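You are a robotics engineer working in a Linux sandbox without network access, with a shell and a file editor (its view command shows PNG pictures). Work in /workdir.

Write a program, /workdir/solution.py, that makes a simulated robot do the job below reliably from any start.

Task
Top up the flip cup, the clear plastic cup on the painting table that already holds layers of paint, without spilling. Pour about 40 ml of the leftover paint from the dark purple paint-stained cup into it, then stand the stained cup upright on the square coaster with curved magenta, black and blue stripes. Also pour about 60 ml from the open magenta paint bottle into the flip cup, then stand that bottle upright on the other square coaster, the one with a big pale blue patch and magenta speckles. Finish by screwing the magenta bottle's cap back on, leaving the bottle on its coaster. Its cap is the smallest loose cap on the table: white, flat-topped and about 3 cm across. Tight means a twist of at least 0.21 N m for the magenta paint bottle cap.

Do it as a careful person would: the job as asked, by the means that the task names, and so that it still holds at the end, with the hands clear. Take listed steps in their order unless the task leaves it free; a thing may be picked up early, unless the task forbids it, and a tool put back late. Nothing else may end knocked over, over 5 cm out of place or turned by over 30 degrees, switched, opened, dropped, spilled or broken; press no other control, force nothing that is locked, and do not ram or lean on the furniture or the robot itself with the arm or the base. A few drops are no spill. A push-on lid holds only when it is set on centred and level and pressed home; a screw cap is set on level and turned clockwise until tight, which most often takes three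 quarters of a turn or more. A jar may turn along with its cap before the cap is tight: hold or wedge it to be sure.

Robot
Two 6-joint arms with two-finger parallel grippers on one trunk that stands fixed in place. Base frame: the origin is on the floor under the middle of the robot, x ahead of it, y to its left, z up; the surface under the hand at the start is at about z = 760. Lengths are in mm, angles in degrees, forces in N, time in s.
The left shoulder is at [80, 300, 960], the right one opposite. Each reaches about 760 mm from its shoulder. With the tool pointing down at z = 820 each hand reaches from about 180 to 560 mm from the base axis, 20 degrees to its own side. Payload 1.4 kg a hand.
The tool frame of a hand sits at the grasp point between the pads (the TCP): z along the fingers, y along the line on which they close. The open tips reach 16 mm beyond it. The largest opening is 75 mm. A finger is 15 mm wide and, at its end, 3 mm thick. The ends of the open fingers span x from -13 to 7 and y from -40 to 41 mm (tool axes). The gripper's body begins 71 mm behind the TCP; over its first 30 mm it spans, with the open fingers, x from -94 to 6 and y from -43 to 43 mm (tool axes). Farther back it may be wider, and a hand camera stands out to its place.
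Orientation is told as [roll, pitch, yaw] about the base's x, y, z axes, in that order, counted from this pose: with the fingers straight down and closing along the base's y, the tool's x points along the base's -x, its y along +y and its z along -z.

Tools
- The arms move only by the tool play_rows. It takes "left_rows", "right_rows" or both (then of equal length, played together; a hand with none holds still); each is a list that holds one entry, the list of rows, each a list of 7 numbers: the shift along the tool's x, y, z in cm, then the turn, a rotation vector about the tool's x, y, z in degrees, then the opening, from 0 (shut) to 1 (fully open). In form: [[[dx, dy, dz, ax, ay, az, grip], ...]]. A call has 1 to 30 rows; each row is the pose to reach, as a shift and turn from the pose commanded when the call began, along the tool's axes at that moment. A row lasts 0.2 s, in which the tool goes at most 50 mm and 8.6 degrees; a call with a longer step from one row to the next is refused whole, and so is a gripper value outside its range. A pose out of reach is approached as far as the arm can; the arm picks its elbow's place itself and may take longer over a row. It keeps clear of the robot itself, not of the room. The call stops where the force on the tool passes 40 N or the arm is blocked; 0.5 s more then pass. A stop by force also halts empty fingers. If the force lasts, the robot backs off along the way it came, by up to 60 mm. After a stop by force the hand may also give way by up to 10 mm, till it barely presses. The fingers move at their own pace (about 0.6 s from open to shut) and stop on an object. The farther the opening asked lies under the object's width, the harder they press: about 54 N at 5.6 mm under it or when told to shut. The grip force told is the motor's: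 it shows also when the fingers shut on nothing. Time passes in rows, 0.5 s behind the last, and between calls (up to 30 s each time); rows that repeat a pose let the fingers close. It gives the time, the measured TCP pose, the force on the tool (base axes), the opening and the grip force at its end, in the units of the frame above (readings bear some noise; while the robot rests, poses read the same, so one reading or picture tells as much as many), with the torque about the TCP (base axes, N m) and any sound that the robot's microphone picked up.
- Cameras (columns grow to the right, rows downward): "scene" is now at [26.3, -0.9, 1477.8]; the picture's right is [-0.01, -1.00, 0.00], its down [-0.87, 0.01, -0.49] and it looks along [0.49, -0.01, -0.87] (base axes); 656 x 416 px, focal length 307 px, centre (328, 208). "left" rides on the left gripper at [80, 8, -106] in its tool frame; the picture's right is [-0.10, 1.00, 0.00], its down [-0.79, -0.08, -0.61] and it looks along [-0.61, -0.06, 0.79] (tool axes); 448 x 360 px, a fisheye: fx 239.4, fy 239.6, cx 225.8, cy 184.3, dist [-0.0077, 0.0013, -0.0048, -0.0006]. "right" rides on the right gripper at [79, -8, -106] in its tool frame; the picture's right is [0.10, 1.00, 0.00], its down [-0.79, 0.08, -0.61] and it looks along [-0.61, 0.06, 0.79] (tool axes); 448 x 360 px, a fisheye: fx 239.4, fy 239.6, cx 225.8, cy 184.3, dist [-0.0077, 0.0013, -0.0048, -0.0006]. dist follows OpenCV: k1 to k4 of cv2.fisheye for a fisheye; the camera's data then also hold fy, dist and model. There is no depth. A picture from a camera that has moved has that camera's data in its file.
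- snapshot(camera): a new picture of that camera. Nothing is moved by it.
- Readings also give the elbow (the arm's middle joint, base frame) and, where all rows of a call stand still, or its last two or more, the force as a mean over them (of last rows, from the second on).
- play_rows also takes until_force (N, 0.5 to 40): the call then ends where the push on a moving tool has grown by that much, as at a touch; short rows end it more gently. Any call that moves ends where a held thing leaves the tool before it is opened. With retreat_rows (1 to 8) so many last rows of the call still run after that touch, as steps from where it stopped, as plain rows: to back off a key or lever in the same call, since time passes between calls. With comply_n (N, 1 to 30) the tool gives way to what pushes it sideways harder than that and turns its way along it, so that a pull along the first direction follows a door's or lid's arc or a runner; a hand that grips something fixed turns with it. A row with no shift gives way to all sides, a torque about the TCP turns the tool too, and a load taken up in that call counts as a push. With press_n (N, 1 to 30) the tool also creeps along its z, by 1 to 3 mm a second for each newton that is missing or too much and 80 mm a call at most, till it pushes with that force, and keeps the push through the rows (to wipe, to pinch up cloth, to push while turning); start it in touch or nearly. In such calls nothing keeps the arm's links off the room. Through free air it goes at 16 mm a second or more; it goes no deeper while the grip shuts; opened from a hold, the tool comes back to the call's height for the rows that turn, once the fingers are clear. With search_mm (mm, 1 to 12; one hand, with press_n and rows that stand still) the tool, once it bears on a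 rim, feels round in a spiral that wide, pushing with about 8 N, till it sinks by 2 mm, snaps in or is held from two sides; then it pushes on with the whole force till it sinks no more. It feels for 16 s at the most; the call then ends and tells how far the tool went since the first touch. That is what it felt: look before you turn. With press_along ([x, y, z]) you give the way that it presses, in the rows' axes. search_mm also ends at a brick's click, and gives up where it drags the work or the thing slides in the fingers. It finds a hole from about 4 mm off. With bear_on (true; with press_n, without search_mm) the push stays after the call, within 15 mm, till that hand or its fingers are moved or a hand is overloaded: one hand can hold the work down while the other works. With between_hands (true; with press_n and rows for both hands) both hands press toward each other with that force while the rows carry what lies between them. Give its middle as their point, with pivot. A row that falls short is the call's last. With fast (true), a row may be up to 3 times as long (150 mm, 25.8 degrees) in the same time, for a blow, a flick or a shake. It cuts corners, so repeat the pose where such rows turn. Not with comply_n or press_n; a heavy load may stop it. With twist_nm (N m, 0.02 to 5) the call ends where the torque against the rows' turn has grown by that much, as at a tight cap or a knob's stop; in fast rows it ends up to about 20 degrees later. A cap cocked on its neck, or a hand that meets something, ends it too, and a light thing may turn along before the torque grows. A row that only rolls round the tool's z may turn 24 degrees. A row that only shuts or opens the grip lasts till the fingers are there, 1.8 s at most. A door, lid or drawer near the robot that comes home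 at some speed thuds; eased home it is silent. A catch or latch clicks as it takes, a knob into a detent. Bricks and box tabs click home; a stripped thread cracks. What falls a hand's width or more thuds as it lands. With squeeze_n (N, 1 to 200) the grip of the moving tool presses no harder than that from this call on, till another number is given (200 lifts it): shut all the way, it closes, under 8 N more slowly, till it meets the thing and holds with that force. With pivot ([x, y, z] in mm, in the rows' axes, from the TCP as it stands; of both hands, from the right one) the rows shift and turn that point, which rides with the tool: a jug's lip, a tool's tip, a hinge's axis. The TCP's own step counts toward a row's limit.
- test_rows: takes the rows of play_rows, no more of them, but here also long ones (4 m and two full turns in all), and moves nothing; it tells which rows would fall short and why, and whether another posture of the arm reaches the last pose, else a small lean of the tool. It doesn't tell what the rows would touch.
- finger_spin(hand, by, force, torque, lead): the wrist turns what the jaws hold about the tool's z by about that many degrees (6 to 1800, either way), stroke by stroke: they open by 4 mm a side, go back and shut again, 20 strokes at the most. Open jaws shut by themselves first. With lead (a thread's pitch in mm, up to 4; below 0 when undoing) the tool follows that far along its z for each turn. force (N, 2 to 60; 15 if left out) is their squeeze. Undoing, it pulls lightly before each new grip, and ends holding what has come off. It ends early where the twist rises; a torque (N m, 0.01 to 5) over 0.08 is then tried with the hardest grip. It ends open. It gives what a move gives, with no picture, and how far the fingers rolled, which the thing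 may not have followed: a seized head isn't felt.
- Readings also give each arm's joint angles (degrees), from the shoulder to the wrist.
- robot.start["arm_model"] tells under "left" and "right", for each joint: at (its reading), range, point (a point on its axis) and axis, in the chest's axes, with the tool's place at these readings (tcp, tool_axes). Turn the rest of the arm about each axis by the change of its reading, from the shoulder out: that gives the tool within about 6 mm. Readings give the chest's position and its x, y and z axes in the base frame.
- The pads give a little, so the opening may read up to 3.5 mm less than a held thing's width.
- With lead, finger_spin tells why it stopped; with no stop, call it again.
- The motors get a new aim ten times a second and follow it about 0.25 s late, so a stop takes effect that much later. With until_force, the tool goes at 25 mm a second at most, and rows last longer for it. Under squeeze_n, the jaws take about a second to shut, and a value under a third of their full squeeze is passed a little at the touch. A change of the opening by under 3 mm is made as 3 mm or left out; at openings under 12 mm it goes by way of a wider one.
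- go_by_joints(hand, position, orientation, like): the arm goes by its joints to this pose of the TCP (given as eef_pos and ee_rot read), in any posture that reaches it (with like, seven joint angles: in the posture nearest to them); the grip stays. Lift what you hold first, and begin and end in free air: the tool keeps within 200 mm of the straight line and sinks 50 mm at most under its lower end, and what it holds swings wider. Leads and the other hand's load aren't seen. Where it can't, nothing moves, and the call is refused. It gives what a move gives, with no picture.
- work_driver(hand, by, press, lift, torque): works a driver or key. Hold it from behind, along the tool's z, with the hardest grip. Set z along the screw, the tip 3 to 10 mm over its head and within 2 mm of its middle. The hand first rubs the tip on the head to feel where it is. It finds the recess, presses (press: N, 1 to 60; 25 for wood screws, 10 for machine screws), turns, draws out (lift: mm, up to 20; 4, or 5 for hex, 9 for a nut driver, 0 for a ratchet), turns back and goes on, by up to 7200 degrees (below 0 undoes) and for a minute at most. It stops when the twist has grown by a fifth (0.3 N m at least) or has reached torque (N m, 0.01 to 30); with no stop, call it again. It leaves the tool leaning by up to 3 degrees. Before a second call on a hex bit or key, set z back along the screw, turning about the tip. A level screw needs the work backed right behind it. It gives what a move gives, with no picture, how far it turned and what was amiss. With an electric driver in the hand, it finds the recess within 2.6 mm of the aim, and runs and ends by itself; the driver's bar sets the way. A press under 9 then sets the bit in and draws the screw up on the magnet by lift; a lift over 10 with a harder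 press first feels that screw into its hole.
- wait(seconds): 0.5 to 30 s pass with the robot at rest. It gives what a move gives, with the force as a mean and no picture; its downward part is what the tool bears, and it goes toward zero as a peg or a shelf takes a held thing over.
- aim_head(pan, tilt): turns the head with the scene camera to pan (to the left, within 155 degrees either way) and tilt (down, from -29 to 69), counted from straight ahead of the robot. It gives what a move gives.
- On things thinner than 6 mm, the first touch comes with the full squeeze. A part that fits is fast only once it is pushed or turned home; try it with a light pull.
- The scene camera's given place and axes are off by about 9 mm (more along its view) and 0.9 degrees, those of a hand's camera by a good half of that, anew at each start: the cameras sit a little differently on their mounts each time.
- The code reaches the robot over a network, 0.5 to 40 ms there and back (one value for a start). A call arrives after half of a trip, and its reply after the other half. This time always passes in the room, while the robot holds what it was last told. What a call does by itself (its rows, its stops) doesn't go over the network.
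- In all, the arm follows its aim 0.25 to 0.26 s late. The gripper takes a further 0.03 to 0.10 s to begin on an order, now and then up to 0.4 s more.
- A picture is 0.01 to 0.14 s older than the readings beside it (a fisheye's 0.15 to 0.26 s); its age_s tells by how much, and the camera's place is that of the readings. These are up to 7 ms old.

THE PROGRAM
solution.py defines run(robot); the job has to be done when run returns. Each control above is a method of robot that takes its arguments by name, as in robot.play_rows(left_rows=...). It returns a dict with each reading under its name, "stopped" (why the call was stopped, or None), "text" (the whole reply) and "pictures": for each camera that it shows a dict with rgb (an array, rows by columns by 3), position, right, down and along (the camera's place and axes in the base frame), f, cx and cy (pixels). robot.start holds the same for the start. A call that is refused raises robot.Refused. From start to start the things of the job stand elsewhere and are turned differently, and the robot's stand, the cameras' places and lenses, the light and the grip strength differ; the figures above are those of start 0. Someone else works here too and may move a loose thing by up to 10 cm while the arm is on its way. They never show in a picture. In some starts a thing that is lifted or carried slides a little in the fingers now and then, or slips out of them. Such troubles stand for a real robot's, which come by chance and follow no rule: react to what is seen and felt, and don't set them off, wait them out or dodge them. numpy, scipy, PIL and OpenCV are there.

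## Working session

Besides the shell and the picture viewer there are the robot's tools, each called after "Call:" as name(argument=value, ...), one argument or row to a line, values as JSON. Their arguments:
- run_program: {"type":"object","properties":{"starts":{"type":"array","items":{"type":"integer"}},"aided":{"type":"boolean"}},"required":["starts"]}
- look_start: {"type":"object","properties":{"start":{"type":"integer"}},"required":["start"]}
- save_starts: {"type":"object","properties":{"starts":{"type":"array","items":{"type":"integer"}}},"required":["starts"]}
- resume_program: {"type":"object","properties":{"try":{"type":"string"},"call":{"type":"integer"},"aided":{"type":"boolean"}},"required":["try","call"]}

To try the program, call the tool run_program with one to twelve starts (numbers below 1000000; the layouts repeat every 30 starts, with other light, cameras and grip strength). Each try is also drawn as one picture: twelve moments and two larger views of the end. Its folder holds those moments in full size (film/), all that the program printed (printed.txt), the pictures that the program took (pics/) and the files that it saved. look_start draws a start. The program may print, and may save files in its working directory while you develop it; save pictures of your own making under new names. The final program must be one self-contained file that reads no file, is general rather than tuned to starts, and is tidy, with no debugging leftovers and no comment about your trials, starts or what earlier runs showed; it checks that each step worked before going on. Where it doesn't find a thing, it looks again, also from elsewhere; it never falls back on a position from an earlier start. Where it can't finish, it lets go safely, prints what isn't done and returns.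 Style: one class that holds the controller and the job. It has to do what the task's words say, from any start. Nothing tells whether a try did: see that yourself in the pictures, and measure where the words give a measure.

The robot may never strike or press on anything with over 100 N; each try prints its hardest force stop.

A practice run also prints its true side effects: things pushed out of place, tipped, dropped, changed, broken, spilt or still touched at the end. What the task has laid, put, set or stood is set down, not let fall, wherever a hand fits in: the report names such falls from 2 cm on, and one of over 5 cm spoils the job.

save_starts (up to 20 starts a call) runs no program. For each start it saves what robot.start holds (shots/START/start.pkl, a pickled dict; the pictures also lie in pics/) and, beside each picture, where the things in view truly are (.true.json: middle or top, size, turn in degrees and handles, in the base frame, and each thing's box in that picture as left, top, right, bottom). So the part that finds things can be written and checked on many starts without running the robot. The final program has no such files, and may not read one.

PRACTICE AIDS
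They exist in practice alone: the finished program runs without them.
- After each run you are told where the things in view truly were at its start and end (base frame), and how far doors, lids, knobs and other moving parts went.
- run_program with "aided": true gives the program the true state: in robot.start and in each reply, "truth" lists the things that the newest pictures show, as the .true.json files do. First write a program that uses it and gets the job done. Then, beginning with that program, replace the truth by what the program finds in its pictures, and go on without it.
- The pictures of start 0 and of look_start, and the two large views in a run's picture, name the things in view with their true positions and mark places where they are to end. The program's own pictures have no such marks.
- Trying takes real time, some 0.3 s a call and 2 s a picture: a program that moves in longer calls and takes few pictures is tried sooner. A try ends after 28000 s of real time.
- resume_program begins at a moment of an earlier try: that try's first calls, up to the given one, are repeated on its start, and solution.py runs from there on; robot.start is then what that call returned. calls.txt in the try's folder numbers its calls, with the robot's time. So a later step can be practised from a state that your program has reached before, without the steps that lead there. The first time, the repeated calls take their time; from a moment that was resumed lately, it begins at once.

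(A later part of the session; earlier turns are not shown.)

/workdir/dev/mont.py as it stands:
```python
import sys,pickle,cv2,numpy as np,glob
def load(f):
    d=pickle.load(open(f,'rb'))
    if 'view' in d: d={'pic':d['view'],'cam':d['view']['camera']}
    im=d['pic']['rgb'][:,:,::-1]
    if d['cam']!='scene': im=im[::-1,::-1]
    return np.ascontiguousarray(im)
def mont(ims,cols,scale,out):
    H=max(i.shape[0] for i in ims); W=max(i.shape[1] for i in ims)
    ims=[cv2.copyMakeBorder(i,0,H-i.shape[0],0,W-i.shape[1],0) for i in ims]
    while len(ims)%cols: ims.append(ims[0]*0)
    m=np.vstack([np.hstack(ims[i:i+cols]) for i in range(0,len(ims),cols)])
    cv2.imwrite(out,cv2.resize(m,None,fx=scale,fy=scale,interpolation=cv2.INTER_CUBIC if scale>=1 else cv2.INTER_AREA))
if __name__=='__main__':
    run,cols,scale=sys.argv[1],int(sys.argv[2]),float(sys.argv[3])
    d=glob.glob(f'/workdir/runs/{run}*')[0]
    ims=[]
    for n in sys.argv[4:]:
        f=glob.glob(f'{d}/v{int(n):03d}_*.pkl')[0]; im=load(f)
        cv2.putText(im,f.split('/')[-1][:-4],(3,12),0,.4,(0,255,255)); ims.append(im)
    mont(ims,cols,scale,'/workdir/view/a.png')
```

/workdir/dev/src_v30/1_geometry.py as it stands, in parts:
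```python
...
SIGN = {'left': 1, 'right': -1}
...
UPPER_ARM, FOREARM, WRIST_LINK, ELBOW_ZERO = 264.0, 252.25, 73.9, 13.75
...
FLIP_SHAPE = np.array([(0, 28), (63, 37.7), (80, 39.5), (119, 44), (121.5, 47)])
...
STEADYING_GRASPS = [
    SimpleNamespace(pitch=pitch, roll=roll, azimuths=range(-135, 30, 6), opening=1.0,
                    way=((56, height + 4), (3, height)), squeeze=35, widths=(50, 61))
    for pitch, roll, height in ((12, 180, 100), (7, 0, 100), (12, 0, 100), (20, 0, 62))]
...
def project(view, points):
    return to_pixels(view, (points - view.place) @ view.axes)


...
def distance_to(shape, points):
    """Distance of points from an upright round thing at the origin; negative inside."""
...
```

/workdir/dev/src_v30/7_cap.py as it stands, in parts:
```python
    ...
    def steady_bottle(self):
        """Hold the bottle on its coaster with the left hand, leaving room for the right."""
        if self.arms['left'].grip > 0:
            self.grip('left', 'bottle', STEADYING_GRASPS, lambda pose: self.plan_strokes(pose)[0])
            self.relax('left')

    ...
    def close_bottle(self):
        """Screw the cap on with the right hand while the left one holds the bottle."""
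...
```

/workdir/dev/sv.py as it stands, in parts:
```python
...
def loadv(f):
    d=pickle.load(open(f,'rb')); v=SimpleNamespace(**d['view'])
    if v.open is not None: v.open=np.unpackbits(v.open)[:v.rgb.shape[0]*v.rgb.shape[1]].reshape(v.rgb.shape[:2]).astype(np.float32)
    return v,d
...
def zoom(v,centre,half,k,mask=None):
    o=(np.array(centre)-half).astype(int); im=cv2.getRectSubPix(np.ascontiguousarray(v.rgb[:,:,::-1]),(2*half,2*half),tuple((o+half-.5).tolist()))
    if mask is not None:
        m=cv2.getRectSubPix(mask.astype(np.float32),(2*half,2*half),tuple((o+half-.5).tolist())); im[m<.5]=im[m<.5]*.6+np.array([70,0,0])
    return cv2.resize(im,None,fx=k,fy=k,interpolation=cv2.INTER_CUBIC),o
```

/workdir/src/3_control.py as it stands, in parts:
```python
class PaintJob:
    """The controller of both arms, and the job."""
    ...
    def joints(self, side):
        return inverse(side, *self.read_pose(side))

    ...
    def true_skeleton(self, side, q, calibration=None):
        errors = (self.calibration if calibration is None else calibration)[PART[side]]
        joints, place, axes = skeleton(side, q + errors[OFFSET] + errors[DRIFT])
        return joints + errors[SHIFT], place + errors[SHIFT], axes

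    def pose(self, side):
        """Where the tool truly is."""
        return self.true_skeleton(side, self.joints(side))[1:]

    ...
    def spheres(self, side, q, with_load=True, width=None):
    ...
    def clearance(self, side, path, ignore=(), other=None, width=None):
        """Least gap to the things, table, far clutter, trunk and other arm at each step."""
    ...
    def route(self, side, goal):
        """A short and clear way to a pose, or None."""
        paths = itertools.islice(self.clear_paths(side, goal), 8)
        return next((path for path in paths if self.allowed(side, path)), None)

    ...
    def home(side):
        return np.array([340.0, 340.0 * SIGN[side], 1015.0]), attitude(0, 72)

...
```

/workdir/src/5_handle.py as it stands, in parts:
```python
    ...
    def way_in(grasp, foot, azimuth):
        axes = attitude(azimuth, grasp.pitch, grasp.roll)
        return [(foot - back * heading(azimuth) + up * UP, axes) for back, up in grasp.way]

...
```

```bash
cd /workdir; for s in 17 18; do echo; echo == $s; grep -E "INJECT|PRINT|>>|REFUSED|POURPATH|search|== |CHANGED" runs/035_start$s/log.txt | sed -n '8,/stand_on right/p' | cut -c1-130; done; grep -c REFUSED runs/035*/log.txt; grep POURPATH runs/035*/log.txt | grep -v True
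```

```text
== 17
[32 32] >> test_rows ['every row is in reach']
[36 36] >> test_rows ['every row is in reach']
[40 41] >> test_rows ['every row is in reach']
[41 45] search cup [0, 2, 4, 6, 8] (290, 420) [-6.5  1.4] 0.85
[41 45] search bottle [0, 2, 4, 6, 8] (290, 420) [-7.  -1.5] 0.8
[41 45] search flip cup [0, 2, 4, 6, 8] (290, 420) [-5.8 -0.2] 0.49
[41 45] search striped coaster [0, 2, 4, 6, 8] (290, 420) [-6.  2.] 0.97
[41 45] search pale coaster [0, 2, 4, 6, 8] (290, 420) [-8.  1.] 0.96
[41 45] search cap [0, 2, 4, 6, 8] (290, 420) [-9.8  0.9] 0.59
[41 45] == pour left cup
[41 45] == take left cup
[44 67] >> test_rows ['every row is in reach']
[47 71] search cup [10] 15 [-0.6  0. ] 0.86
[50 74] search cup [11] 15 [-0.   0.2] 0.85
[50 74] INJECT cup [61.3 -3.6  0. ]
[50 74] PRINT Trouble in pouring from the cup: the cup is out of reach
[51 74] >> test_rows ['every row is in reach']
[52 77] == pour left cup
[52 77] == take left cup
[54 78] search cup [12] 10 [46.4  1.4] 0.34
[54 78] search cup [12] 135 [1.6 0.8] 0.84
[55 78] >> test_rows ['every row is in reach']
[58 83] search cup [13] 15 [-1.   0.6] 0.87
[61 86] search cup [14] 15 [-0.4  0.9] 0.85
[62 86] >> test_rows ['every row is in reach']
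[62 86] == reach_for left cup -79
[63 86] >> test_rows ['every row is in reach']
[71 98] search cup [15] 12 [ 0.4 -0.1] 0.74
[74 102] search cup [16] 12 [ 0.1 -0.9] 0.74
[83 112] == plan_pour left
[84 112] >> test_rows ['every row is in reach']
[87 121] search flip cup [20] 15 [0.2 1.4] 0.42
[89 122] search flip cup [20, 21] 15 [1.  0.4] 0.47
[89 122] search flip cup [20, 21] 135 [1.  0.4] 0.47
[89 122] INJECT flip cup [74.4 37.3  0. ]
[89 122] == plan_pour left
[90 122] >> test_rows ['every row is in reach']
[93 126] search flip cup [22] 15 [87.2 29.2] 0.1
[95 128] search flip cup [22, 23] 15 [76.3 15.9] 0.03
[95 128] search flip cup [22, 23] 135 [-0.3  1.7] 0.48
[96 128] >> test_rows ['every row is in reach']
[101 137] search flip cup [25] 15 [86.7 29.2] 0.11
[103 139] search flip cup [25, 26] 15 [77.8 53.4] 0.02
[103 139] search flip cup [25, 26] 135 [-0.1  1.7] 0.48
[103 139] == plan_pour left
[104 139] >> test_rows ['every row is in reach']
[107 143] search flip cup [27] 15 [-0.1  0.5] 0.46
[108 143] >> test_rows ['every row is in reach']
[112 146] search flip cup [29] 15 [-0.3  0.5] 0.44
[113 146] >> test_rows ['every row is in reach']
[113 146] POURPATH True
[113 146] PRINT Poured about 40 ml from the cup.
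[114 146] >> test_rows ['every row is in reach']
[115 153] == stand_on left cup striped coaster
[115 153] == take left cup
[119 154] >> test_rows ['every row is in reach']
[122 160] search striped coaster [32] 15 [1.2 1.4] 0.94
[122 160] INJECT striped coaster [-18.1 -44.1   0. ]
[123 160] >> test_rows ['every row is in reach']
[126 164] search striped coaster [33] 15 [ -2.  -33.7] 0.49
[128 165] search striped coaster [33, 34] 15 [ -2.  -33.7] 0.49
[128 165] search striped coaster [33, 34] 135 [ 1.  -0.7] 0.95
[129 165] >> test_rows ['every row is in reach']
[136 175] search striped coaster [36] 15 [ -2.  -27.7] 0.53
[138 176] search striped coaster [36, 38] 15 [ -2.  -27.7] 0.54
[138 176] search striped coaster [36, 38] 135 [ 1.  -0.7] 0.75
[138 176] == set_down left -79
[145 182] == release left
[151 189] == stands_on cup striped coaster
[151 189] search cup [40, 41] 15 [-0.8  0.3] 0.49
[151 189] search cup [40, 41] 15 [-0.8  0.3] 0.49
[151 189] search cup [40, 41] 135 [-1.3 -8.2] 0.52
[151 189] search striped coaster [40, 41] 120 [97.  77.3] 0.53
[151 189] PRINT Trouble in standing the cup on the striped coaster: the cup is not seen standing on the striped coaster
[152 189] >> test_rows ['every row is in reach']
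[154 194] >> test_rows ['every row is in reach']
[155 199] == stand_on left cup striped coaster
[155 199] == take left cup
[157 200] search cup [42] 10 [16.   5.3] 0.39
[157 200] search cup [42] 135 [ -0.9 -10.2] 0.51
[158 200] >> test_rows ['every row is in reach']
[161 206] search cup [43] 15 [-1.4  7.4] 0.64
[162 206] >> test_rows ['every row is in reach']
[165 209] search cup [44] 15 [-0.9 -2.4] 0.63
[168 214] search cup [45] 15 [-2.4 -3.9] 0.67
[169 214] >> test_rows ['every row is in reach']
[169 214] == reach_for left cup -95
[170 214] >> test_rows ['every row is in reach']
[177 219] search cup [46] 12 [-0.4  0.2] 0.69
[180 224] search cup [47] 12 [-2.4 -3.8] 0.6
[187 233] search striped coaster [49] 10 [-21.  -46.7] 0.29
[187 233] search striped coaster [49] 135 [112.  -84.7] 0.6
[188 233]   own 50 [ 4.5 -1. ] [7.1 5.2 5.2] CHANGED False err [-1.4 -4.7  1.6] tilt 4.8 11 w 65.9
[189 233] >> test_rows ['every row is in reach']
[192 238] search striped coaster [51] 15 [ -2.  -27.7] 0.59
[194 240] search striped coaster [51, 52] 15 [ -5.  -27.7] 0.59
[194 240] search striped coaster [51, 52] 135 [ 1.  -0.7] 0.67
[195 240] >> test_rows ['every row is in reach']
[198 246] search striped coaster [53] 15 [ -2.  -30.7] 0.53
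[200 248] search striped coaster [53, 54] 15 [ -2.  -30.7] 0.52
[200 248] search striped coaster [53, 54] 135 [ 1.  -0.7] 0.92
[201 248] >> test_rows ['right hand would fall short: row 25 (row 25: joint 4 at its end (1 is at the shoulder); short by 7.0 mm a
[205 258] search striped coaster [55] 15 [1.  2.3] 0.85
[206 258] >> test_rows ['every row is in reach']
[212 263] search striped coaster [57] 15 [1.  2.3] 0.94
[212 263] == set_down left -79
[222 273] == release left
[228 280] == stands_on cup striped coaster
[228 280] search cup [60, 61] 15 [-0.4  2.8] 0.66
[228 280] search striped coaster [60, 61] 120 [ -94.  -117.7] 0.62
[229 280] >> test_rows ['every row is in reach']
[231 286] >> test_rows ['every row is in reach']
[233 293] == pour right bottle
[233 293] == take right bottle
[236 294] >> test_rows ['every row is in reach']
[239 298] search bottle [63] 15 [ 0.3 -1.2] 0.8
[242 301] search bottle [64] 15 [ 1. -1.] 0.87
[242 301] INJECT bottle [-58.5 -35.5   0. ]
[243 301] >> test_rows ['every row is in reach']
[243 301] == reach_for right bottle 19
[244 301] >> test_rows ['every row is in reach']
[248 307] search bottle [65] 12 [-37.6 -22. ] 0.47
[250 308] search bottle [66] 10 [-74.8 -23.5] 0.04
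[250 308] search bottle [66] 135 [-0.6 -1.4] 0.81
[251 308] >> test_rows ['every row is in reach']
[254 313] search bottle [67] 15 [ 1.5 -0.4] 0.87
[255 313] >> test_rows ['every row is in reach']
[255 313] == reach_for right bottle 3
[256 313] >> test_rows ['every row is in reach']
[260 319] search bottle [68] 12 [-3.  -1.7] 0.83
[270 330] == plan_pour right
[271 330] >> test_rows ['every row is in reach']
[274 338] search flip cup [72] 15 [-0.1 -2.1] 0.45
[275 338] >> test_rows ['every row is in reach']
[279 346] search flip cup [74] 15 [-0.8 -2.8] 0.41
[281 348] search flip cup [74, 75] 15 [-0.8 -3. ] 0.35
[281 348] search flip cup [74, 75] 135 [-0.8 -3. ] 0.35
[282 348] >> test_rows ['every row is in reach']
[282 348] POURPATH True
[282 348] PRINT Poured about 60 ml from the bottle.
[283 348] >> test_rows ['every row is in reach']
[284 354] == stand_on right bottle pale coaster

== 18
[32 33] >> test_rows ['every row is in reach']
[36 37] >> test_rows ['every row is in reach']
[40 42] >> test_rows ['every row is in reach']
[41 47] search cup [0, 2, 4, 6, 8] (290, 420) [ 1.5 -4.6] 0.74
[41 47] search bottle [0, 2, 4, 6, 8] (290, 420) [ 4.2 -3.8] 0.78
[41 47] search flip cup [0, 2, 4, 6, 8] (290, 420) [ 3.2 -4.2] 0.51
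[41 47] search striped coaster [0, 2, 4, 6, 8] (290, 420) [ 3. -5.] 0.97
[41 47] search pale coaster [0, 2, 4, 6, 8] (290, 420) [ 6. -4.] 0.96
[41 47] search cap [0, 2, 4, 6, 8] (290, 420) [ 4.6 -4. ] 0.64
[41 47] == pour left cup
[41 47] == take left cup
[44 69] >> test_rows ['every row is in reach']
[47 73] search cup [10] 15 [-2.2 -2. ] 0.85
[50 77] search cup [11] 15 [-2. -1.] 0.84
[50 77] INJECT cup [-75.4  48.8   0. ]
[51 77] >> test_rows ['every row is in reach']
[51 77] == reach_for left cup -79
[52 77] >> test_rows ['every row is in reach']
[56 84] search cup [12] 12 [-78.4  64.1] 0.14
[58 86] search cup [13] 10 [-92.6  65.2] 0.0
[58 86] search cup [13] 135 [-2.4 -0.7] 0.84
[59 86] >> test_rows ['every row is in reach']
[62 93] search cup [14] 15 [-2.7 -1.5] 0.84
[63 93] >> test_rows ['every row is in reach']
[63 93] == reach_for left cup -87
[64 93] >> test_rows ['every row is in reach']
[68 100] search cup [15] 12 [-2.5 -1.9] 0.72
[73 106] search cup [16] 12 [-3.5 -2.1] 0.75
[80 114]   own 19 [0.2 4.2] [3.9 0.4 6.5] CHANGED False err [-3.  -1.2  0.3] tilt 0.7 3 w 63.8
[80 114] == plan_pour left
[81 114] >> test_rows ['every row is in reach']
[84 121] search flip cup [20] 15 [-1.   1.1] 0.53
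[84 121] INJECT flip cup [86.8 23.6  0. ]
[84 121] == plan_pour left
[85 121] >> test_rows ['right hand would fall short: row 27, 28, 29 (row 27: joint 6 at its end (1 is at the shoulder); short by 5
[89 133] search flip cup [21] 15 [91.  15.7] 0.16
[91 134] search flip cup [21, 22] 15 [72.   7.9] 0.14
[91 134] search flip cup [21, 22] 135 [-0.9 -0.9] 0.45
[92 134] >> test_rows ['every row is in reach']
[97 144] search flip cup [24] 15 [91.7 16. ] 0.16
[99 146] search flip cup [24, 25] 15 [71.8  8.1] 0.14
[99 146] search flip cup [24, 25] 135 [-0.3  0.3] 0.43
[99 146] == plan_pour left
[100 146] >> test_rows ['right hand would fall short: row 28, 29, 30 (row 28: joint 6 at its end (1 is at the shoulder); short by 
[104 158] search flip cup [26] 15 [-0.5  1. ] 0.54
[105 158] >> test_rows ['every row is in reach']
[109 162] search flip cup [28] 15 [-0.3  1. ] 0.53
[110 162] >> test_rows ['every row is in reach']
[110 162] POURPATH True
[110 162] PRINT Poured about 40 ml from the cup.
[111 162] >> test_rows ['every row is in reach']
[112 166] == stand_on left cup striped coaster
[112 166] == take left cup
[116 167] >> test_rows ['every row is in reach']
[119 174] search striped coaster [31] 15 [-0.8 -3.7] 0.95
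[119 174] INJECT striped coaster [-12.5 -44.2   0. ]
[120 174] >> test_rows ['every row is in reach']
[123 178] search striped coaster [32] 15 [  1.8 -32.9] 0.47
[125 179] search striped coaster [32, 33] 15 [  1.8 -32.9] 0.45
[125 179] search striped coaster [32, 33] 135 [-1.2 -2.9] 0.95
[126 179] >> test_rows ['every row is in reach']
[133 189] search striped coaster [35] 15 [ -1.2 -56.9] 0.45
[135 191] search striped coaster [35, 37] 15 [  1.8 -62.9] 0.33
[135 191] search striped coaster [35, 37] 135 [-94.2  87.1] 0.46
[135 191] == set_down left -95
[150 207] >> play_rows ['stopped in row 2 (left hand): the force on the tool passed its limit at 40 N (the readings are from after
[152 210] == release left
[158 216] == stands_on cup striped coaster
[158 216] search cup [39, 40] 15 [-1.8  0.4] 0.62
[158 216] search striped coaster [39, 40] 120 [-131.2  -34.9] 0.44
[159 216] >> test_rows ['every row is in reach']
[161 221] >> test_rows ['every row is in reach']
[162 227] == pour right bottle
[162 227] == take right bottle
[165 228] >> test_rows ['every row is in reach']
[168 232] search bottle [42] 15 [3.8 1.8] 0.79
[171 236] search bottle [43] 15 [4.1 1.3] 0.86
[171 236] INJECT bottle [71.5  1.1  0. ]
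[172 236] >> test_rows ['every row is in reach']
[172 236] == reach_for right bottle 19
[173 236] >> test_rows ['every row is in reach']
[181 244] search bottle [44] 12 [75.3 21. ] 0.41
[183 246] search bottle [45] 10 [90.   2.9] 0.08
[183 246] search bottle [45] 135 [0.9 0.5] 0.68
[184 246] >> test_rows ['every row is in reach']
[187 255] search bottle [46] 15 [4.7 1.3] 0.86
[188 255] >> test_rows ['every row is in reach']
[188 255] == reach_for right bottle 27
[189 255] >> test_rows ['every row is in reach']
[195 262] search bottle [47] 12 [1.6 1.2] 0.83
[205 274] == plan_pour right
[206 274] >> test_rows ['every row is in reach']
[209 282] search flip cup [51] 15 [-1.8 -1.5] 0.52
[210 282] >> test_rows ['every row is in reach']
[213 287] search flip cup [52] 15 [-2.5 -2. ] 0.53
[217 292] search flip cup [54] 15 [-1.4 -1.5] 0.5
[218 292] >> test_rows ['every row is in reach']
[218 292] POURPATH True
[218 292] PRINT Poured about 60 ml from the bottle.
[219 292] >> test_rows ['every row is in reach']
[220 298] == stand_on right bottle pale coaster
runs/035_start10/log.txt:15
runs/035_start14/log.txt:0
runs/035_start16/log.txt:0
runs/035_start17/log.txt:0
runs/035_start18/log.txt:0
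runs/035_start19/log.txt:0
runs/035_start4/log.txt:0
runs/035_start6/log.txt:0
```

```bash
cd /workdir; python3 - <<'E'
import pickle,numpy as np
F=open('runs/035_start18/record.pkl','rb'); last=None
while 1:
    try: n,tool,a,r=pickle.load(F)
    except Exception: break
    for t in r.get('truth') or []:
        if t['name']=='flip cup' and t['centre']!=last: print(n,tool,t['centre'],t['tilt']); last=t['centre']
E
grep -E "INJECT|PRINT|>> play|search|== |CHANGED|pursue" runs/035_start18/log.txt | sed -n '/== pour right/,$p' | cut -c1-130 | head -60; for s in 19 4; do grep -B12 -A6 "slipped out" runs/035_start$s/log.txt | grep -E "^\[" | grep -v test_rows| cut -c1-250 | head -12; done
```

```text
1 play_rows [456.0, 33.0, 822.0] 0
324 play_rows [480.0, 21.0, 818.0] 1
325 play_rows [484.0, 18.0, 819.0] 1
326 wait [484.0, 18.0, 820.0] 1
328 test_rows [485.0, 18.0, 820.0] 1
329 play_rows [484.0, 18.0, 822.0] 0
341 play_rows [474.0, -15.0, 827.0] 11
342 play_rows [475.0, -16.0, 826.0] 9
343 play_rows [476.0, -16.0, 826.0] 10
345 play_rows [475.0, -15.0, 825.0] 6
367 play_rows [475.0, -15.0, 824.0] 5
392 play_rows [475.0, -16.0, 824.0] 4
395 play_rows [476.0, -16.0, 824.0] 4
407 play_rows [477.0, -17.0, 823.0] 2
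413 play_rows [478.0, -18.0, 823.0] 2
427 play_rows [478.0, -18.0, 822.0] 0
[162 227] == pour right bottle
[162 227] == take right bottle
[165 228] pursue right [ 421.4 -283.8  934.6] [  3.   8. 106.  43.  89.  -3.] 9
[168 232] search bottle [42] 15 [3.8 1.8] 0.79
[168 232] pursue right [ 455.2 -233.1  881.9] [ 10.  17. 108.  29.  89.  -2.] 6
[171 236] search bottle [43] 15 [4.1 1.3] 0.86
[171 236] INJECT bottle [71.5  1.1  0. ]
[172 236] == reach_for right bottle 19
[173 236] pursue right [ 541.3 -244.1  868. ] [  2.  29. 140. -68.  75.  -2.] 35
[181 244] search bottle [44] 12 [75.3 21. ] 0.41
[183 246] search bottle [45] 10 [90.   2.9] 0.08
[183 246] search bottle [45] 135 [0.9 0.5] 0.68
[184 246] pursue right [ 456.7 -243.9  879.2] [  9.  18. 108.  29.  89.  -4.] 31
[187 255] search bottle [46] 15 [4.7 1.3] 0.86
[188 255] == reach_for right bottle 27
[189 255] pursue right [ 477.3 -264.8  868. ] [ -6.  22. 153. -73.  59.  -6.] 34
[195 262] search bottle [47] 12 [1.6 1.2] 0.83
[205 274] == plan_pour right
[206 274] pursue left [468.9 150.1 923.5] [-1. 35. 89. 57. 45. 92.] 36
[209 282] search flip cup [51] 15 [-1.8 -1.5] 0.52
[210 282] pursue right [ 546.1 -122.5  930.9] [ 27.  19. 123. -34. 103. -20.] 13
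[213 287] search flip cup [52] 15 [-2.5 -2. ] 0.53
[213 287] pursue right [459.3 -35.5 973.1] [ 52.  20. 113. -14. 141. -32.] 14
[217 292] search flip cup [54] 15 [-1.4 -1.5] 0.5
[218 292] PRINT Poured about 60 ml from the bottle.
[219 292] pursue left [ 340.  340. 1015.] [-11.  -4.  98.  67.  85.  -7.] 35
[220 298] == stand_on right bottle pale coaster
[220 298] == take right bottle
[222 299] search flip cup [55] 10 [-9.9  8.8] 0.06
[222 299] search flip cup [55] 135 [-136.2 -131.7] 0.28
[222 299] search pale coaster [55] 10 [-7.8 -3.7] 0.72
[222 299] search pale coaster [55] 135 [-6.8 -2.7] 0.72
[224 299] pursue left [264.2 116.5 978.6] [  8. -19. 136.  37.  43.  47.] 20
[227 305] search pale coaster [57] 15 [-0.8  0.3] 0.92
[227 305] INJECT pale coaster [-46.6  36.2   0. ]
[228 305] pursue left [168.2 110.2 980.9] [ 61. -27. 124.  59.  89.   5.] 25
[231 311] search pale coaster [58] 15 [-38.3  21.4] 0.28
[233 313] search pale coaster [58, 59] 15 [-38.3  21.4] 0.27
[233 313] search pale coaster [58, 59] 135 [0.7 0.4] 0.95
[234 313] pursue right [285.9 -75.8 918. ] [ 22.  -7. 163. -44.  32. -19.] 41
[237 321]   own 60 [-4.5 -2.2] [6.3 5.1 6. ] CHANGED False err [-0.3  1.9 -1.9] tilt 4.0 3 w 55.7
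[241 324] search pale coaster [61] 15 [-41.3  24.4] 0.15
[243 325] search pale coaster [61, 63] 15 [-44.3  21.4] 0.2
[243 325] search pale coaster [61, 63] 135 [0.7 3.4] 0.6
[243 325] == set_down right 83
[251 332] == release right
[257 339] == stands_on bottle pale coaster
[257 339] search bottle [65, 66] 15 [ 1.  -2.1] 0.78
[257 339] search pale coaster [65, 66] 120 [0.7 0.4] 0.81
[258 339] pursue left [ 340.  340. 1015.] [-11.  -4.  98.  67.  85.  -7.] 27
[260 343] pursue right [ 340. -340. 1015.] [ -7.  -6. 102.  65.  89.  -5.] 31
[261 348] == close_bottle
[261 348] == take right cap
[264 349] pursue right [ 311.7 -240.   901.4] [ 17.  -1. 122.  48.  89. -12.] 11
[267 353] search cap [68] 15 [ 0.1 -1.2] 0.66
[267 353] INJECT cap [-78.3  17.8   0. ]
[268 353] == reach_for right cap 42
[269 353] pursue right [ 292.6 -200.4  860. ] [ 24. -12. 144.  23.  83. -15.] 11
[277 360] search cap [69] 12 [-63.2  25.1] 0.15
[280 362] pursue right [ 324.4 -290.1  902. ] [-16.  20. 109.  64.  57.  -8.] 16
[210 281]   mark 52 [-3.8 -1.   0.3] [-0.4 -1.8 -0. ] 0.65 err [3.2 2.5 0. ] tilt 0.0 0 w 55.8
[211 284] >> play_rows ['stopped in row 8 (right hand): the held thing left the tool; the commanded pose is now the measured one']
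[212 285] Traceback (most recent call last):
[212 285] PRINT Trouble in pouring from the bottle: the bottle slipped out of the fingers
[213 286] == release right 52
[216 289] pursue right [ 340. -340. 1015.] [-9. -1. 97. 67. 86. -7.] 41
[217 293] == pour right bottle
[217 293] == take right bottle
[141 189]   mark 34 [-4.8  0.6  2.6] [ 0.4 -0.9 -0.1] 0.67 err [ 2.1  0.1 -0. ] tilt 0.0 1 w 56.3
[142 192] >> play_rows ['stopped in row 7 (right hand): the held thing left the tool; the commanded pose is now the measured one']
[143 193] Traceback (most recent call last):
[143 193] PRINT Trouble in pouring from the bottle: the bottle slipped out of the fingers
[144 194] == release right 52
[147 198] pursue right [ 340. -340. 1015.] [ -9.  -9. 103.  62.  87. -10.] 40
[148 201] == pour right bottle
[148 201] == take right bottle
```

```bash
cd /workdir; grep -E "^\[(29[0-9]|3[0-4][0-9]) " runs/035_start18/log.txt | grep -v "test_rows" | cut -c1-170; ls runs/035_start18/film | head -20
```

```text
[295 378] search cap [73] 12 [ 0.3 -1.2] 0.68
[302 384] search cap [74] 12 [ 0.5 -0.8] 0.44
[308 392]   -> reach_for True 1s
[310 395] pursue right [ 340. -340. 1015.] [ -7.  -6. 102.  65.  89.  -5.] 18
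[311 398] == steady_bottle
[314 399] pursue left [357.1  63.5 936.7] [ 30.  17.  95.  59.  57. -65.] 21
[317 406] search bottle [76] 15 [-2.7 -6.3] 0.82
[317 406] pursue left [327.6   4.6 916. ] [ 38.  22.  94.  57.  51. -77.] 5
[320 410] search bottle [77] 15 [-2.7 -5.2] 0.85
[321 410] == reach_for left bottle -123
[322 410] pursue left [320.5 -29.5 871. ] [27. 57. 90. 60. 13. 64.] 56
[325 425] >> play_rows ['the left forearm leant on something, up to 14 N', 'stopped in row 11 (left hand): the arm was blocked (forearm on something outside); the command
[325 425]   -> reach_for False 1s
[326 426] >> wait ['the left forearm leant on something, up to 5 N']
[327 426] search flip cup [78] 10 [-15.7   2. ] 0.16
[327 426] search flip cup [78] 135 [-157.1  151.4] 0.2
[328 426] pursue left [324.3   1.  915.8] [ 38.  22.  94.  57.  51. -76.] 53
[332 438] search bottle [79] 15 [-2.5 -5. ] 0.85
[333 438] == reach_for left bottle -123
[334 438] pursue left [320.8 -29.3 871. ] [27. 57. 90. 61. 13. 64.] 56
[340 454] search bottle [80] 12 [-0.5 -3.7] 0.82
[344 461]   -> reach_for True 2s
[345 463] == seat_cap 112
[346 463] pursue right [292.3 -80.  995.1] [ 41.   5.  95.  70.  67. -68.] 23
00_0s.png
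01_47s.png
02_103s.png
03_162s.png
04_213s.png
05_274s.png
06_349s.png
07_399s.png
08_476s.png
09_594s.png
10_622s.png
11_683s.png
```

```bash
cd /workdir/dev; cat > t72.py <<'E'
from sv import *
import pickle,glob
recs=[]
f=open('../runs/035_start18/record.pkl','rb')
while 1:
    try: recs.append(pickle.load(f))
    except EOFError: break
st=pickle.load(open(glob.glob('../runs/035_start18/state*steady_bottle.pkl')[0],'rb'))
j=PaintJob.__new__(PaintJob); vars(j).update(st)
np.set_printoptions(precision=0,suppress=True,linewidth=170)
print(j.things,j.off); T={}
for n,tool,a,r in recs:
    j.reading.update(r)
    for t in r.get('truth') or []: T[t['name']]=t
    if n in(321,323,324,325,326,329,335,336,339,341,342,345,367):
        L=j.spheres('left',j.joints('left')); c=np.r_[T['flip cup']['centre'][:2],760]+j.off
        d0=distance_to(FLIP_SHAPE,L[:,:3]-j.things['flip cup'])-L[:,3]; d=distance_to(FLIP_SHAPE,L[:,:3]-c)-L[:,3]
        print(n,tool,j.joints('left'),'believed',d0.min().round(),d0.argmin(),'now',c[:2],T['flip cup']['tilt'],d.min().round(),d.argmin(),L[d.argmin()],'J',*j.true_skeleton('left',j.joints('left'))[0][2:],j.pose('left')[0])
E
OMP_NUM_THREADS=1 python3 t72.py; ls ../runs/035_start18/v07[89]* ../runs/035_start18/v08[0-2]*; python3 - <<'E'
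import sys; sys.path.insert(0,'/workdir/dev')
from sv import *
v,d=loadv(glob.glob('/workdir/runs/035_start18/v078*')[0])
a=cv2.resize(v.rgb[60:330,130:480,::-1],None,fx=2.4,fy=2.4,interpolation=cv2.INTER_CUBIC)
b=cv2.imread('/workdir/runs/035_start18/film/08_476s.png'); print(b.shape); s=b.shape[1]/656
b=cv2.resize(b[int(60*s):int(330*s),int(130*s):int(480*s)],a.shape[1::-1],interpolation=cv2.INTER_CUBIC)
cv2.imwrite('/workdir/view/a.png',np.hstack([a,b]))
E
```

```text
{'flip cup': array([458.,  27., 760.]), 'striped coaster': array([285.,  99., 760.]), 'pale coaster': array([286., -76., 760.]), 'cup': array([290., 115., 767.]), 'bottle': array([294., -73., 767.])} [ 4. -4.  0.]
321 test_rows [ 37.  23.  94.  57.  51. -77.] believed 58.0 7 now [460.  29.] 0 59.0 7 [367. -12. 926.  11.] J [ 359.   68. 1143.] [ 364.   64. 1069.] [329.   5. 911.]
323 play_rows [29. 36. 90. 67. 21. 36.] believed 47.0 14 now [460.  29.] 0 47.0 14 [374.  52. 931.  17.] J [ 423.   92. 1072.] [ 406.  102. 1001.] [288. -19. 971.]
324 play_rows [26. 49. 89. 55.  3. 65.] believed -17.0 12 now [484.  17.] 1 -11.0 12 [432.  28. 882.  17.] J [452. 106. 985.] [435. 114. 914.] [351. -33. 944.]
325 play_rows [26. 51. 86. 59.  3. 58.] believed -18.0 13 now [488.  14.] 1 -9.0 12 [439.  21. 889.  17.] J [460.  99. 988.] [440. 108. 917.] [352. -37. 948.]
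326 wait [26. 51. 85. 60.  3. 58.] believed -18.0 13 now [488.  14.] 1 -8.0 12 [439.  21. 890.  17.] J [460.  99. 988.] [440. 108. 918.] [352. -36. 948.]
329 play_rows [ 37.  30.  81.  71.  42. -45.] believed 70.0 9 now [488.  14.] 0 90.0 9 [359.  13. 946.  14.] J [ 391.   50. 1148.] [ 386.   53. 1074.] [297.  -4. 939.]
335 play_rows [29. 38. 90. 71. 23. 33.] believed 45.0 14 now [488.  14.] 0 67.0 13 [382.  36. 940.  17.] J [ 426.   88. 1065.] [404. 100. 995.] [280. -15. 962.]
336 play_rows [25. 55. 93. 57. 14. 66.] believed 2.0 18 now [488.  14.] 0 34.0 18 [393.  38. 884.  17.] J [444. 113. 935.] [414. 126. 869.] [324. -21. 873.]
339 wait [27. 57. 90. 60. 12. 64.] believed 2.0 39 now [488.  14.] 0 24.0 37 [447. 100. 926.  42.] J [447. 100. 926.] [415. 116. 861.] [322. -29. 870.]
341 play_rows [ 35.  52. 100.  33.  10.  89.] believed -3.0 39 now [478. -19.] 11 39.0 39 [389.  66. 892.  38.] J [392.  64. 929.] [385.  69. 855.] [286. -72. 866.]
342 play_rows [ 35.  50. 104.  22.  10.  97.] believed 3.0 40 now [479. -20.] 9 48.0 39 [385.  71. 898.  38.] J [383.  72. 935.] [386.  70. 861.] [292. -73. 872.]
345 play_rows [ 35.  50. 104.  25.  10.  94.] believed 4.0 39 now [479. -19.] 6 48.0 39 [384.  72. 895.  38.] J [384.  72. 932.] [383.  72. 858.] [288. -70. 868.]
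367 play_rows [ 35.  50. 104.  25.  10.  94.] believed 5.0 39 now [479. -19.] 5 48.0 39 [383.  73. 894.  38.] J [384.  72. 931.] [383.  73. 857.] [287. -70. 868.]
../runs/035_start18/v078_scene_look.pkl
../runs/035_start18/v079_left_look.pkl
../runs/035_start18/v080_left_look.pkl
../runs/035_start18/v081_right_look.pkl
../runs/035_start18/v082_right_look.pkl
(400, 640, 3)
```

View /workdir/view/a.png

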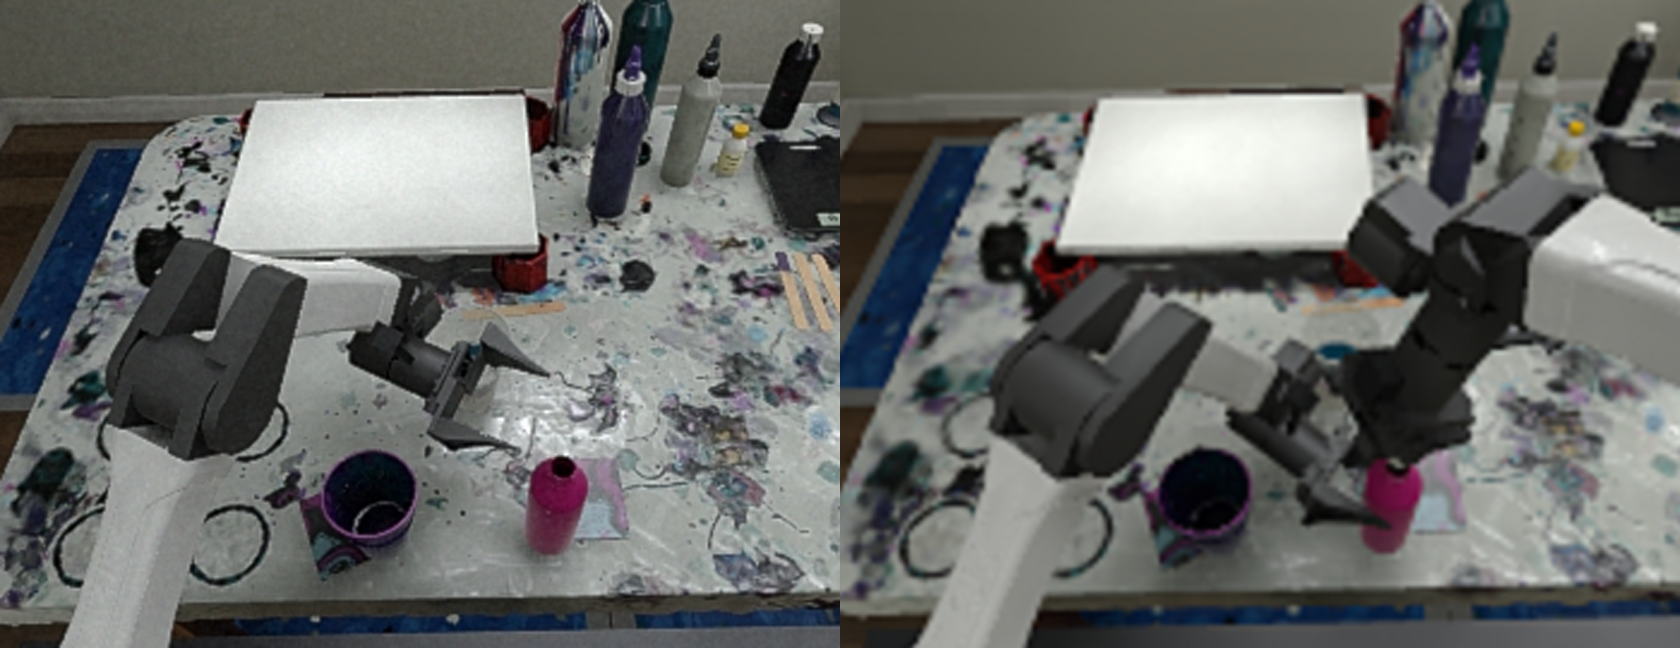

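```bash
cd /workdir/dev; cat > t73.py <<'E'
from sv import *
import pickle,glob
def frames(run):
    f=open(f'../runs/{run}/record.pkl','rb'); R={}; out=[]
    while 1:
        try: n,tool,a,r=pickle.load(f)
        except EOFError: return out
        R.update(r)
        if tool=='snapshot' and a['camera']=='scene': out.append(dict(R))
tiles=[]
for run in sys.argv[1:]:
    st=pickle.load(open(sorted(glob.glob(f'../runs/{run}/state*close_bottle.pkl'))[0],'rb'))
    j=PaintJob.__new__(PaintJob); vars(j).update(st)
    for k in j.arms: j.arms[k].held=None
    for f,R in zip(sorted(glob.glob(f'../runs/{run}/v*_scene_*.pkl')),frames(run)):
        v,d=loadv(f); j.reading=R
        for side in SIGN:
            q=j.joints(side); J,p,a=j.true_skeleton(side,q); c=project(v,J[3])
            if np.linalg.norm(p-j.home(side)[0])<40 or len(tiles)>=15 or any(np.abs(q-t[1]).max()<25 and t[2]==side for t in tiles): continue
            k=3.3; im,o=zoom(v,c,55,k)
            for s in j.spheres(side,q):
                P=(project(v,s[:3])-o+.5)*k; r=s[3]*v.focal[0]/((s[:3]-v.place)@v.axes[:,2])*k
                if s[3]>30 or s[3]==28: cv2.circle(im,tuple(P.astype(int).tolist()),int(r),(0,255,0) if s[3]>30 else (0,255,255),1)
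            link=(J[3]-J[2])/WRIST_LINK; n=np.cross(J[1]-J[0],J[2]-J[1]); n/=np.linalg.norm(n); u=np.cross(link,n)
            for t in range(0,101,20): cv2.circle(im,tuple(((project(v,J[3]+u*t)-o+.5)*k).astype(int).tolist()),2,(0,0,255),-1)
            tiles.append((im,q,side))
T=[t[0] for t in tiles]; T+=[T[0]*0]*(-len(T)%5)
cv2.imwrite('../view/a.png',np.vstack([np.hstack(T[i:i+5]) for i in range(0,len(T),5)]))
E
OMP_NUM_THREADS=1 python3 t73.py 035_start18 035_start6 035_start10
```

```text
(no output)
```

View /workdir/view/a.png

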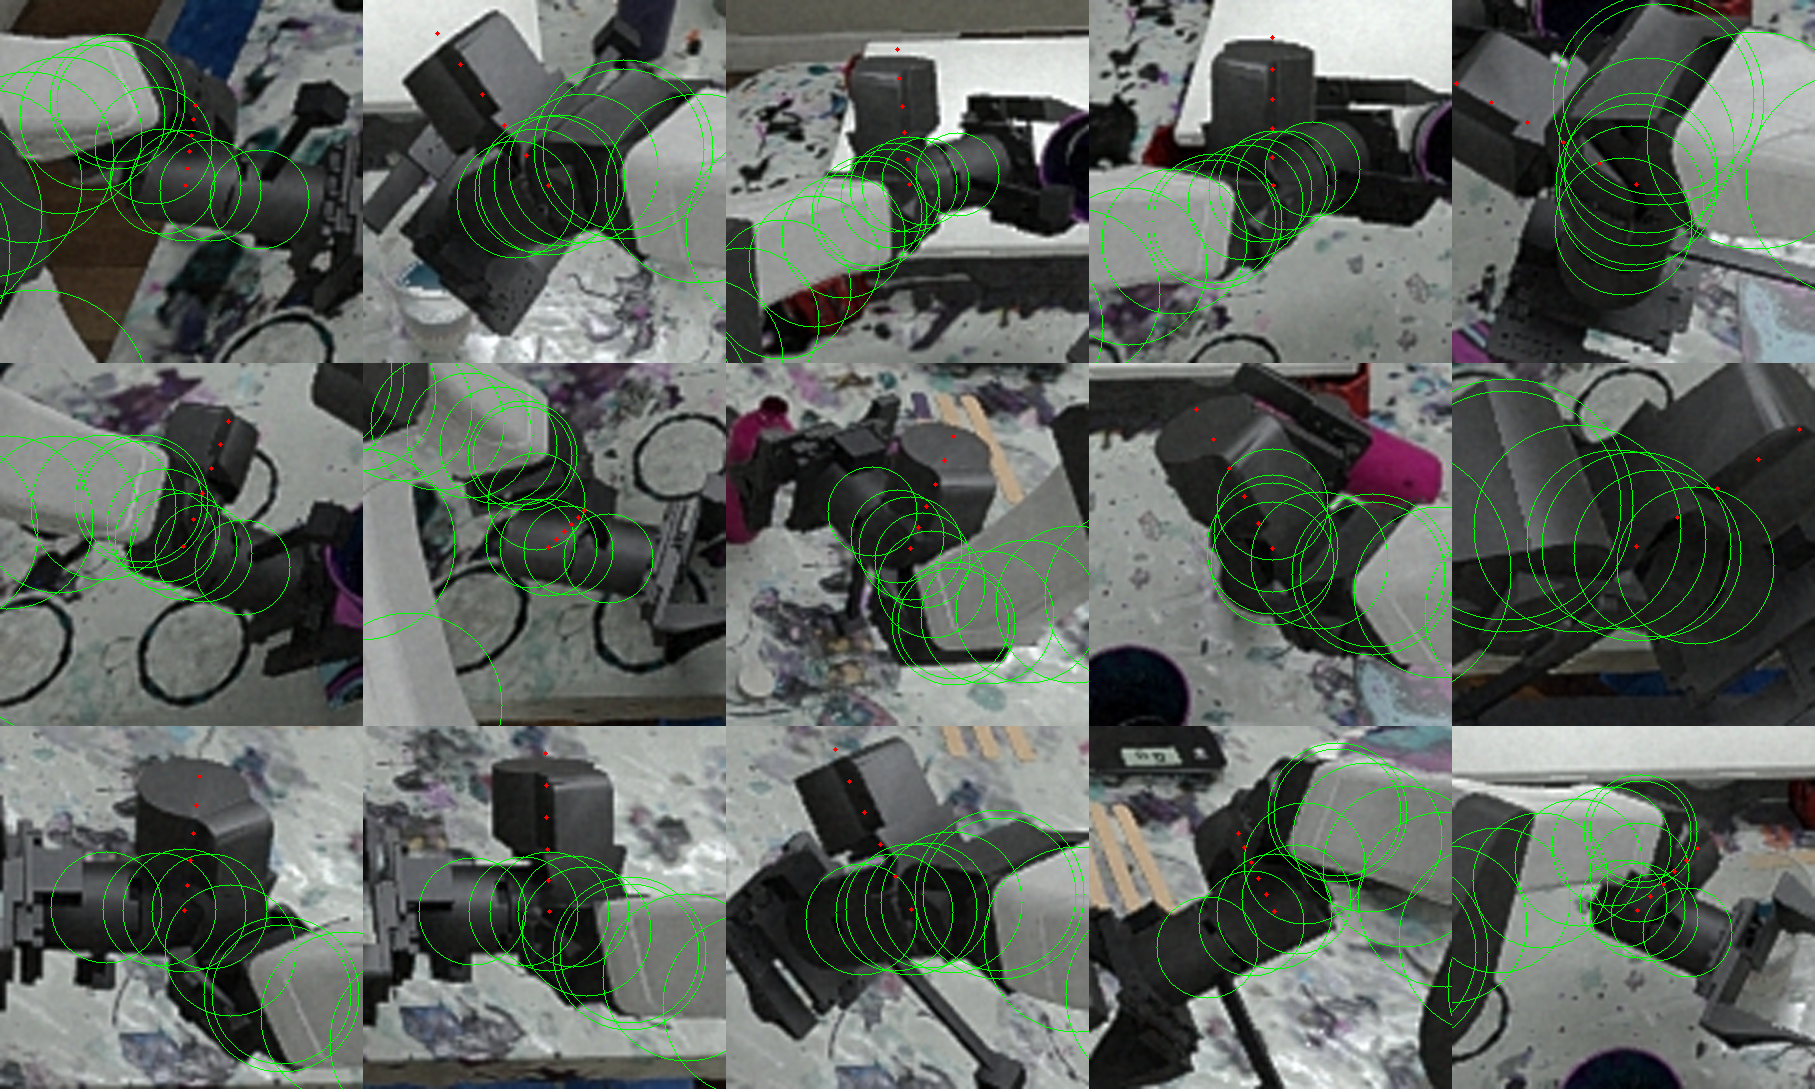

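```bash
cd /workdir/dev; cat >> t72.py <<'E'
j.reading={}
for n,tool,a,r in recs:
    j.reading.update(r)
    if n==321: break
j.allowed=lambda *a:True
g=[x for x in STEADYING_GRASPS if x.roll==180][0]
goal=j.way_in(g,j.things['bottle'],-123)[0]; P=j.route('left',goal)
if P is not None:
    G=j.clearance('left',P)
    for q,x in list(zip(P,G))[::3]: print(q,j.true_skeleton('left',q)[1],round(x))
for n,tool,a,r in recs:
    if n in(323,324,325): print(n,len(a['left_rows'][0]),r['stopped'])
E
OMP_NUM_THREADS=1 python3 t72.py | tail -24
```

```text
345 play_rows [ 35.  50. 104.  25.  10.  94.] believed 4.0 39 now [479. -19.] 6 48.0 39 [384.  72. 895.  38.] J [384.  72. 932.] [383.  72. 858.] [288. -70. 868.]
367 play_rows [ 35.  50. 104.  25.  10.  94.] believed 5.0 39 now [479. -19.] 5 48.0 39 [383.  73. 894.  38.] J [384.  72. 931.] [383.  73. 857.] [287. -70. 868.]
[ 37.  23.  94.  57.  51. -77.] [329.   5. 911.] 44
[ 37.  24.  93.  58.  49. -68.] [319.   8. 908.] 44
[ 36.  25.  93.  60.  46. -59.] [309.  11. 908.] 29
[ 35.  27.  92.  61.  44. -50.] [299.  13. 909.] 24
[ 35.  28.  92.  63.  41. -41.] [290.  13. 911.] 29
[ 34.  29.  91.  64.  39. -33.] [283.  12. 916.] 36
[ 33.  31.  91.  66.  37. -24.] [276.  11. 922.] 27
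[ 32.  32.  90.  67.  34. -15.] [272.   8. 928.] 22
[32. 34. 90. 69. 32. -6.] [270.   5. 936.] 21
[31. 35. 89. 70. 29.  3.] [270.   1. 944.] 24
[30. 36. 89. 72. 27. 12.] [272.  -3. 952.] 31
[29. 38. 88. 73. 24. 21.] [277.  -8. 959.] 34
[29. 39. 88. 75. 22. 29.] [284. -13. 966.] 34
[28. 40. 87. 76. 20. 38.] [292. -17. 972.] 31
[27. 42. 87. 78. 17. 47.] [303. -21. 977.] 27
[27. 43. 86. 79. 15. 56.] [315. -24. 980.] 25
[26. 45. 87. 78. 13. 62.] [324. -26. 967.] 12
[26. 50. 88. 71. 13. 62.] [324. -26. 926.] -3
[26. 56. 89. 65. 13. 62.] [324. -26. 885.] 1
323 30 None
324 14 None
325 12 stopped in row 11 (left hand): the arm was blocked (forearm on something outside); the commanded pose is now the measured one
```

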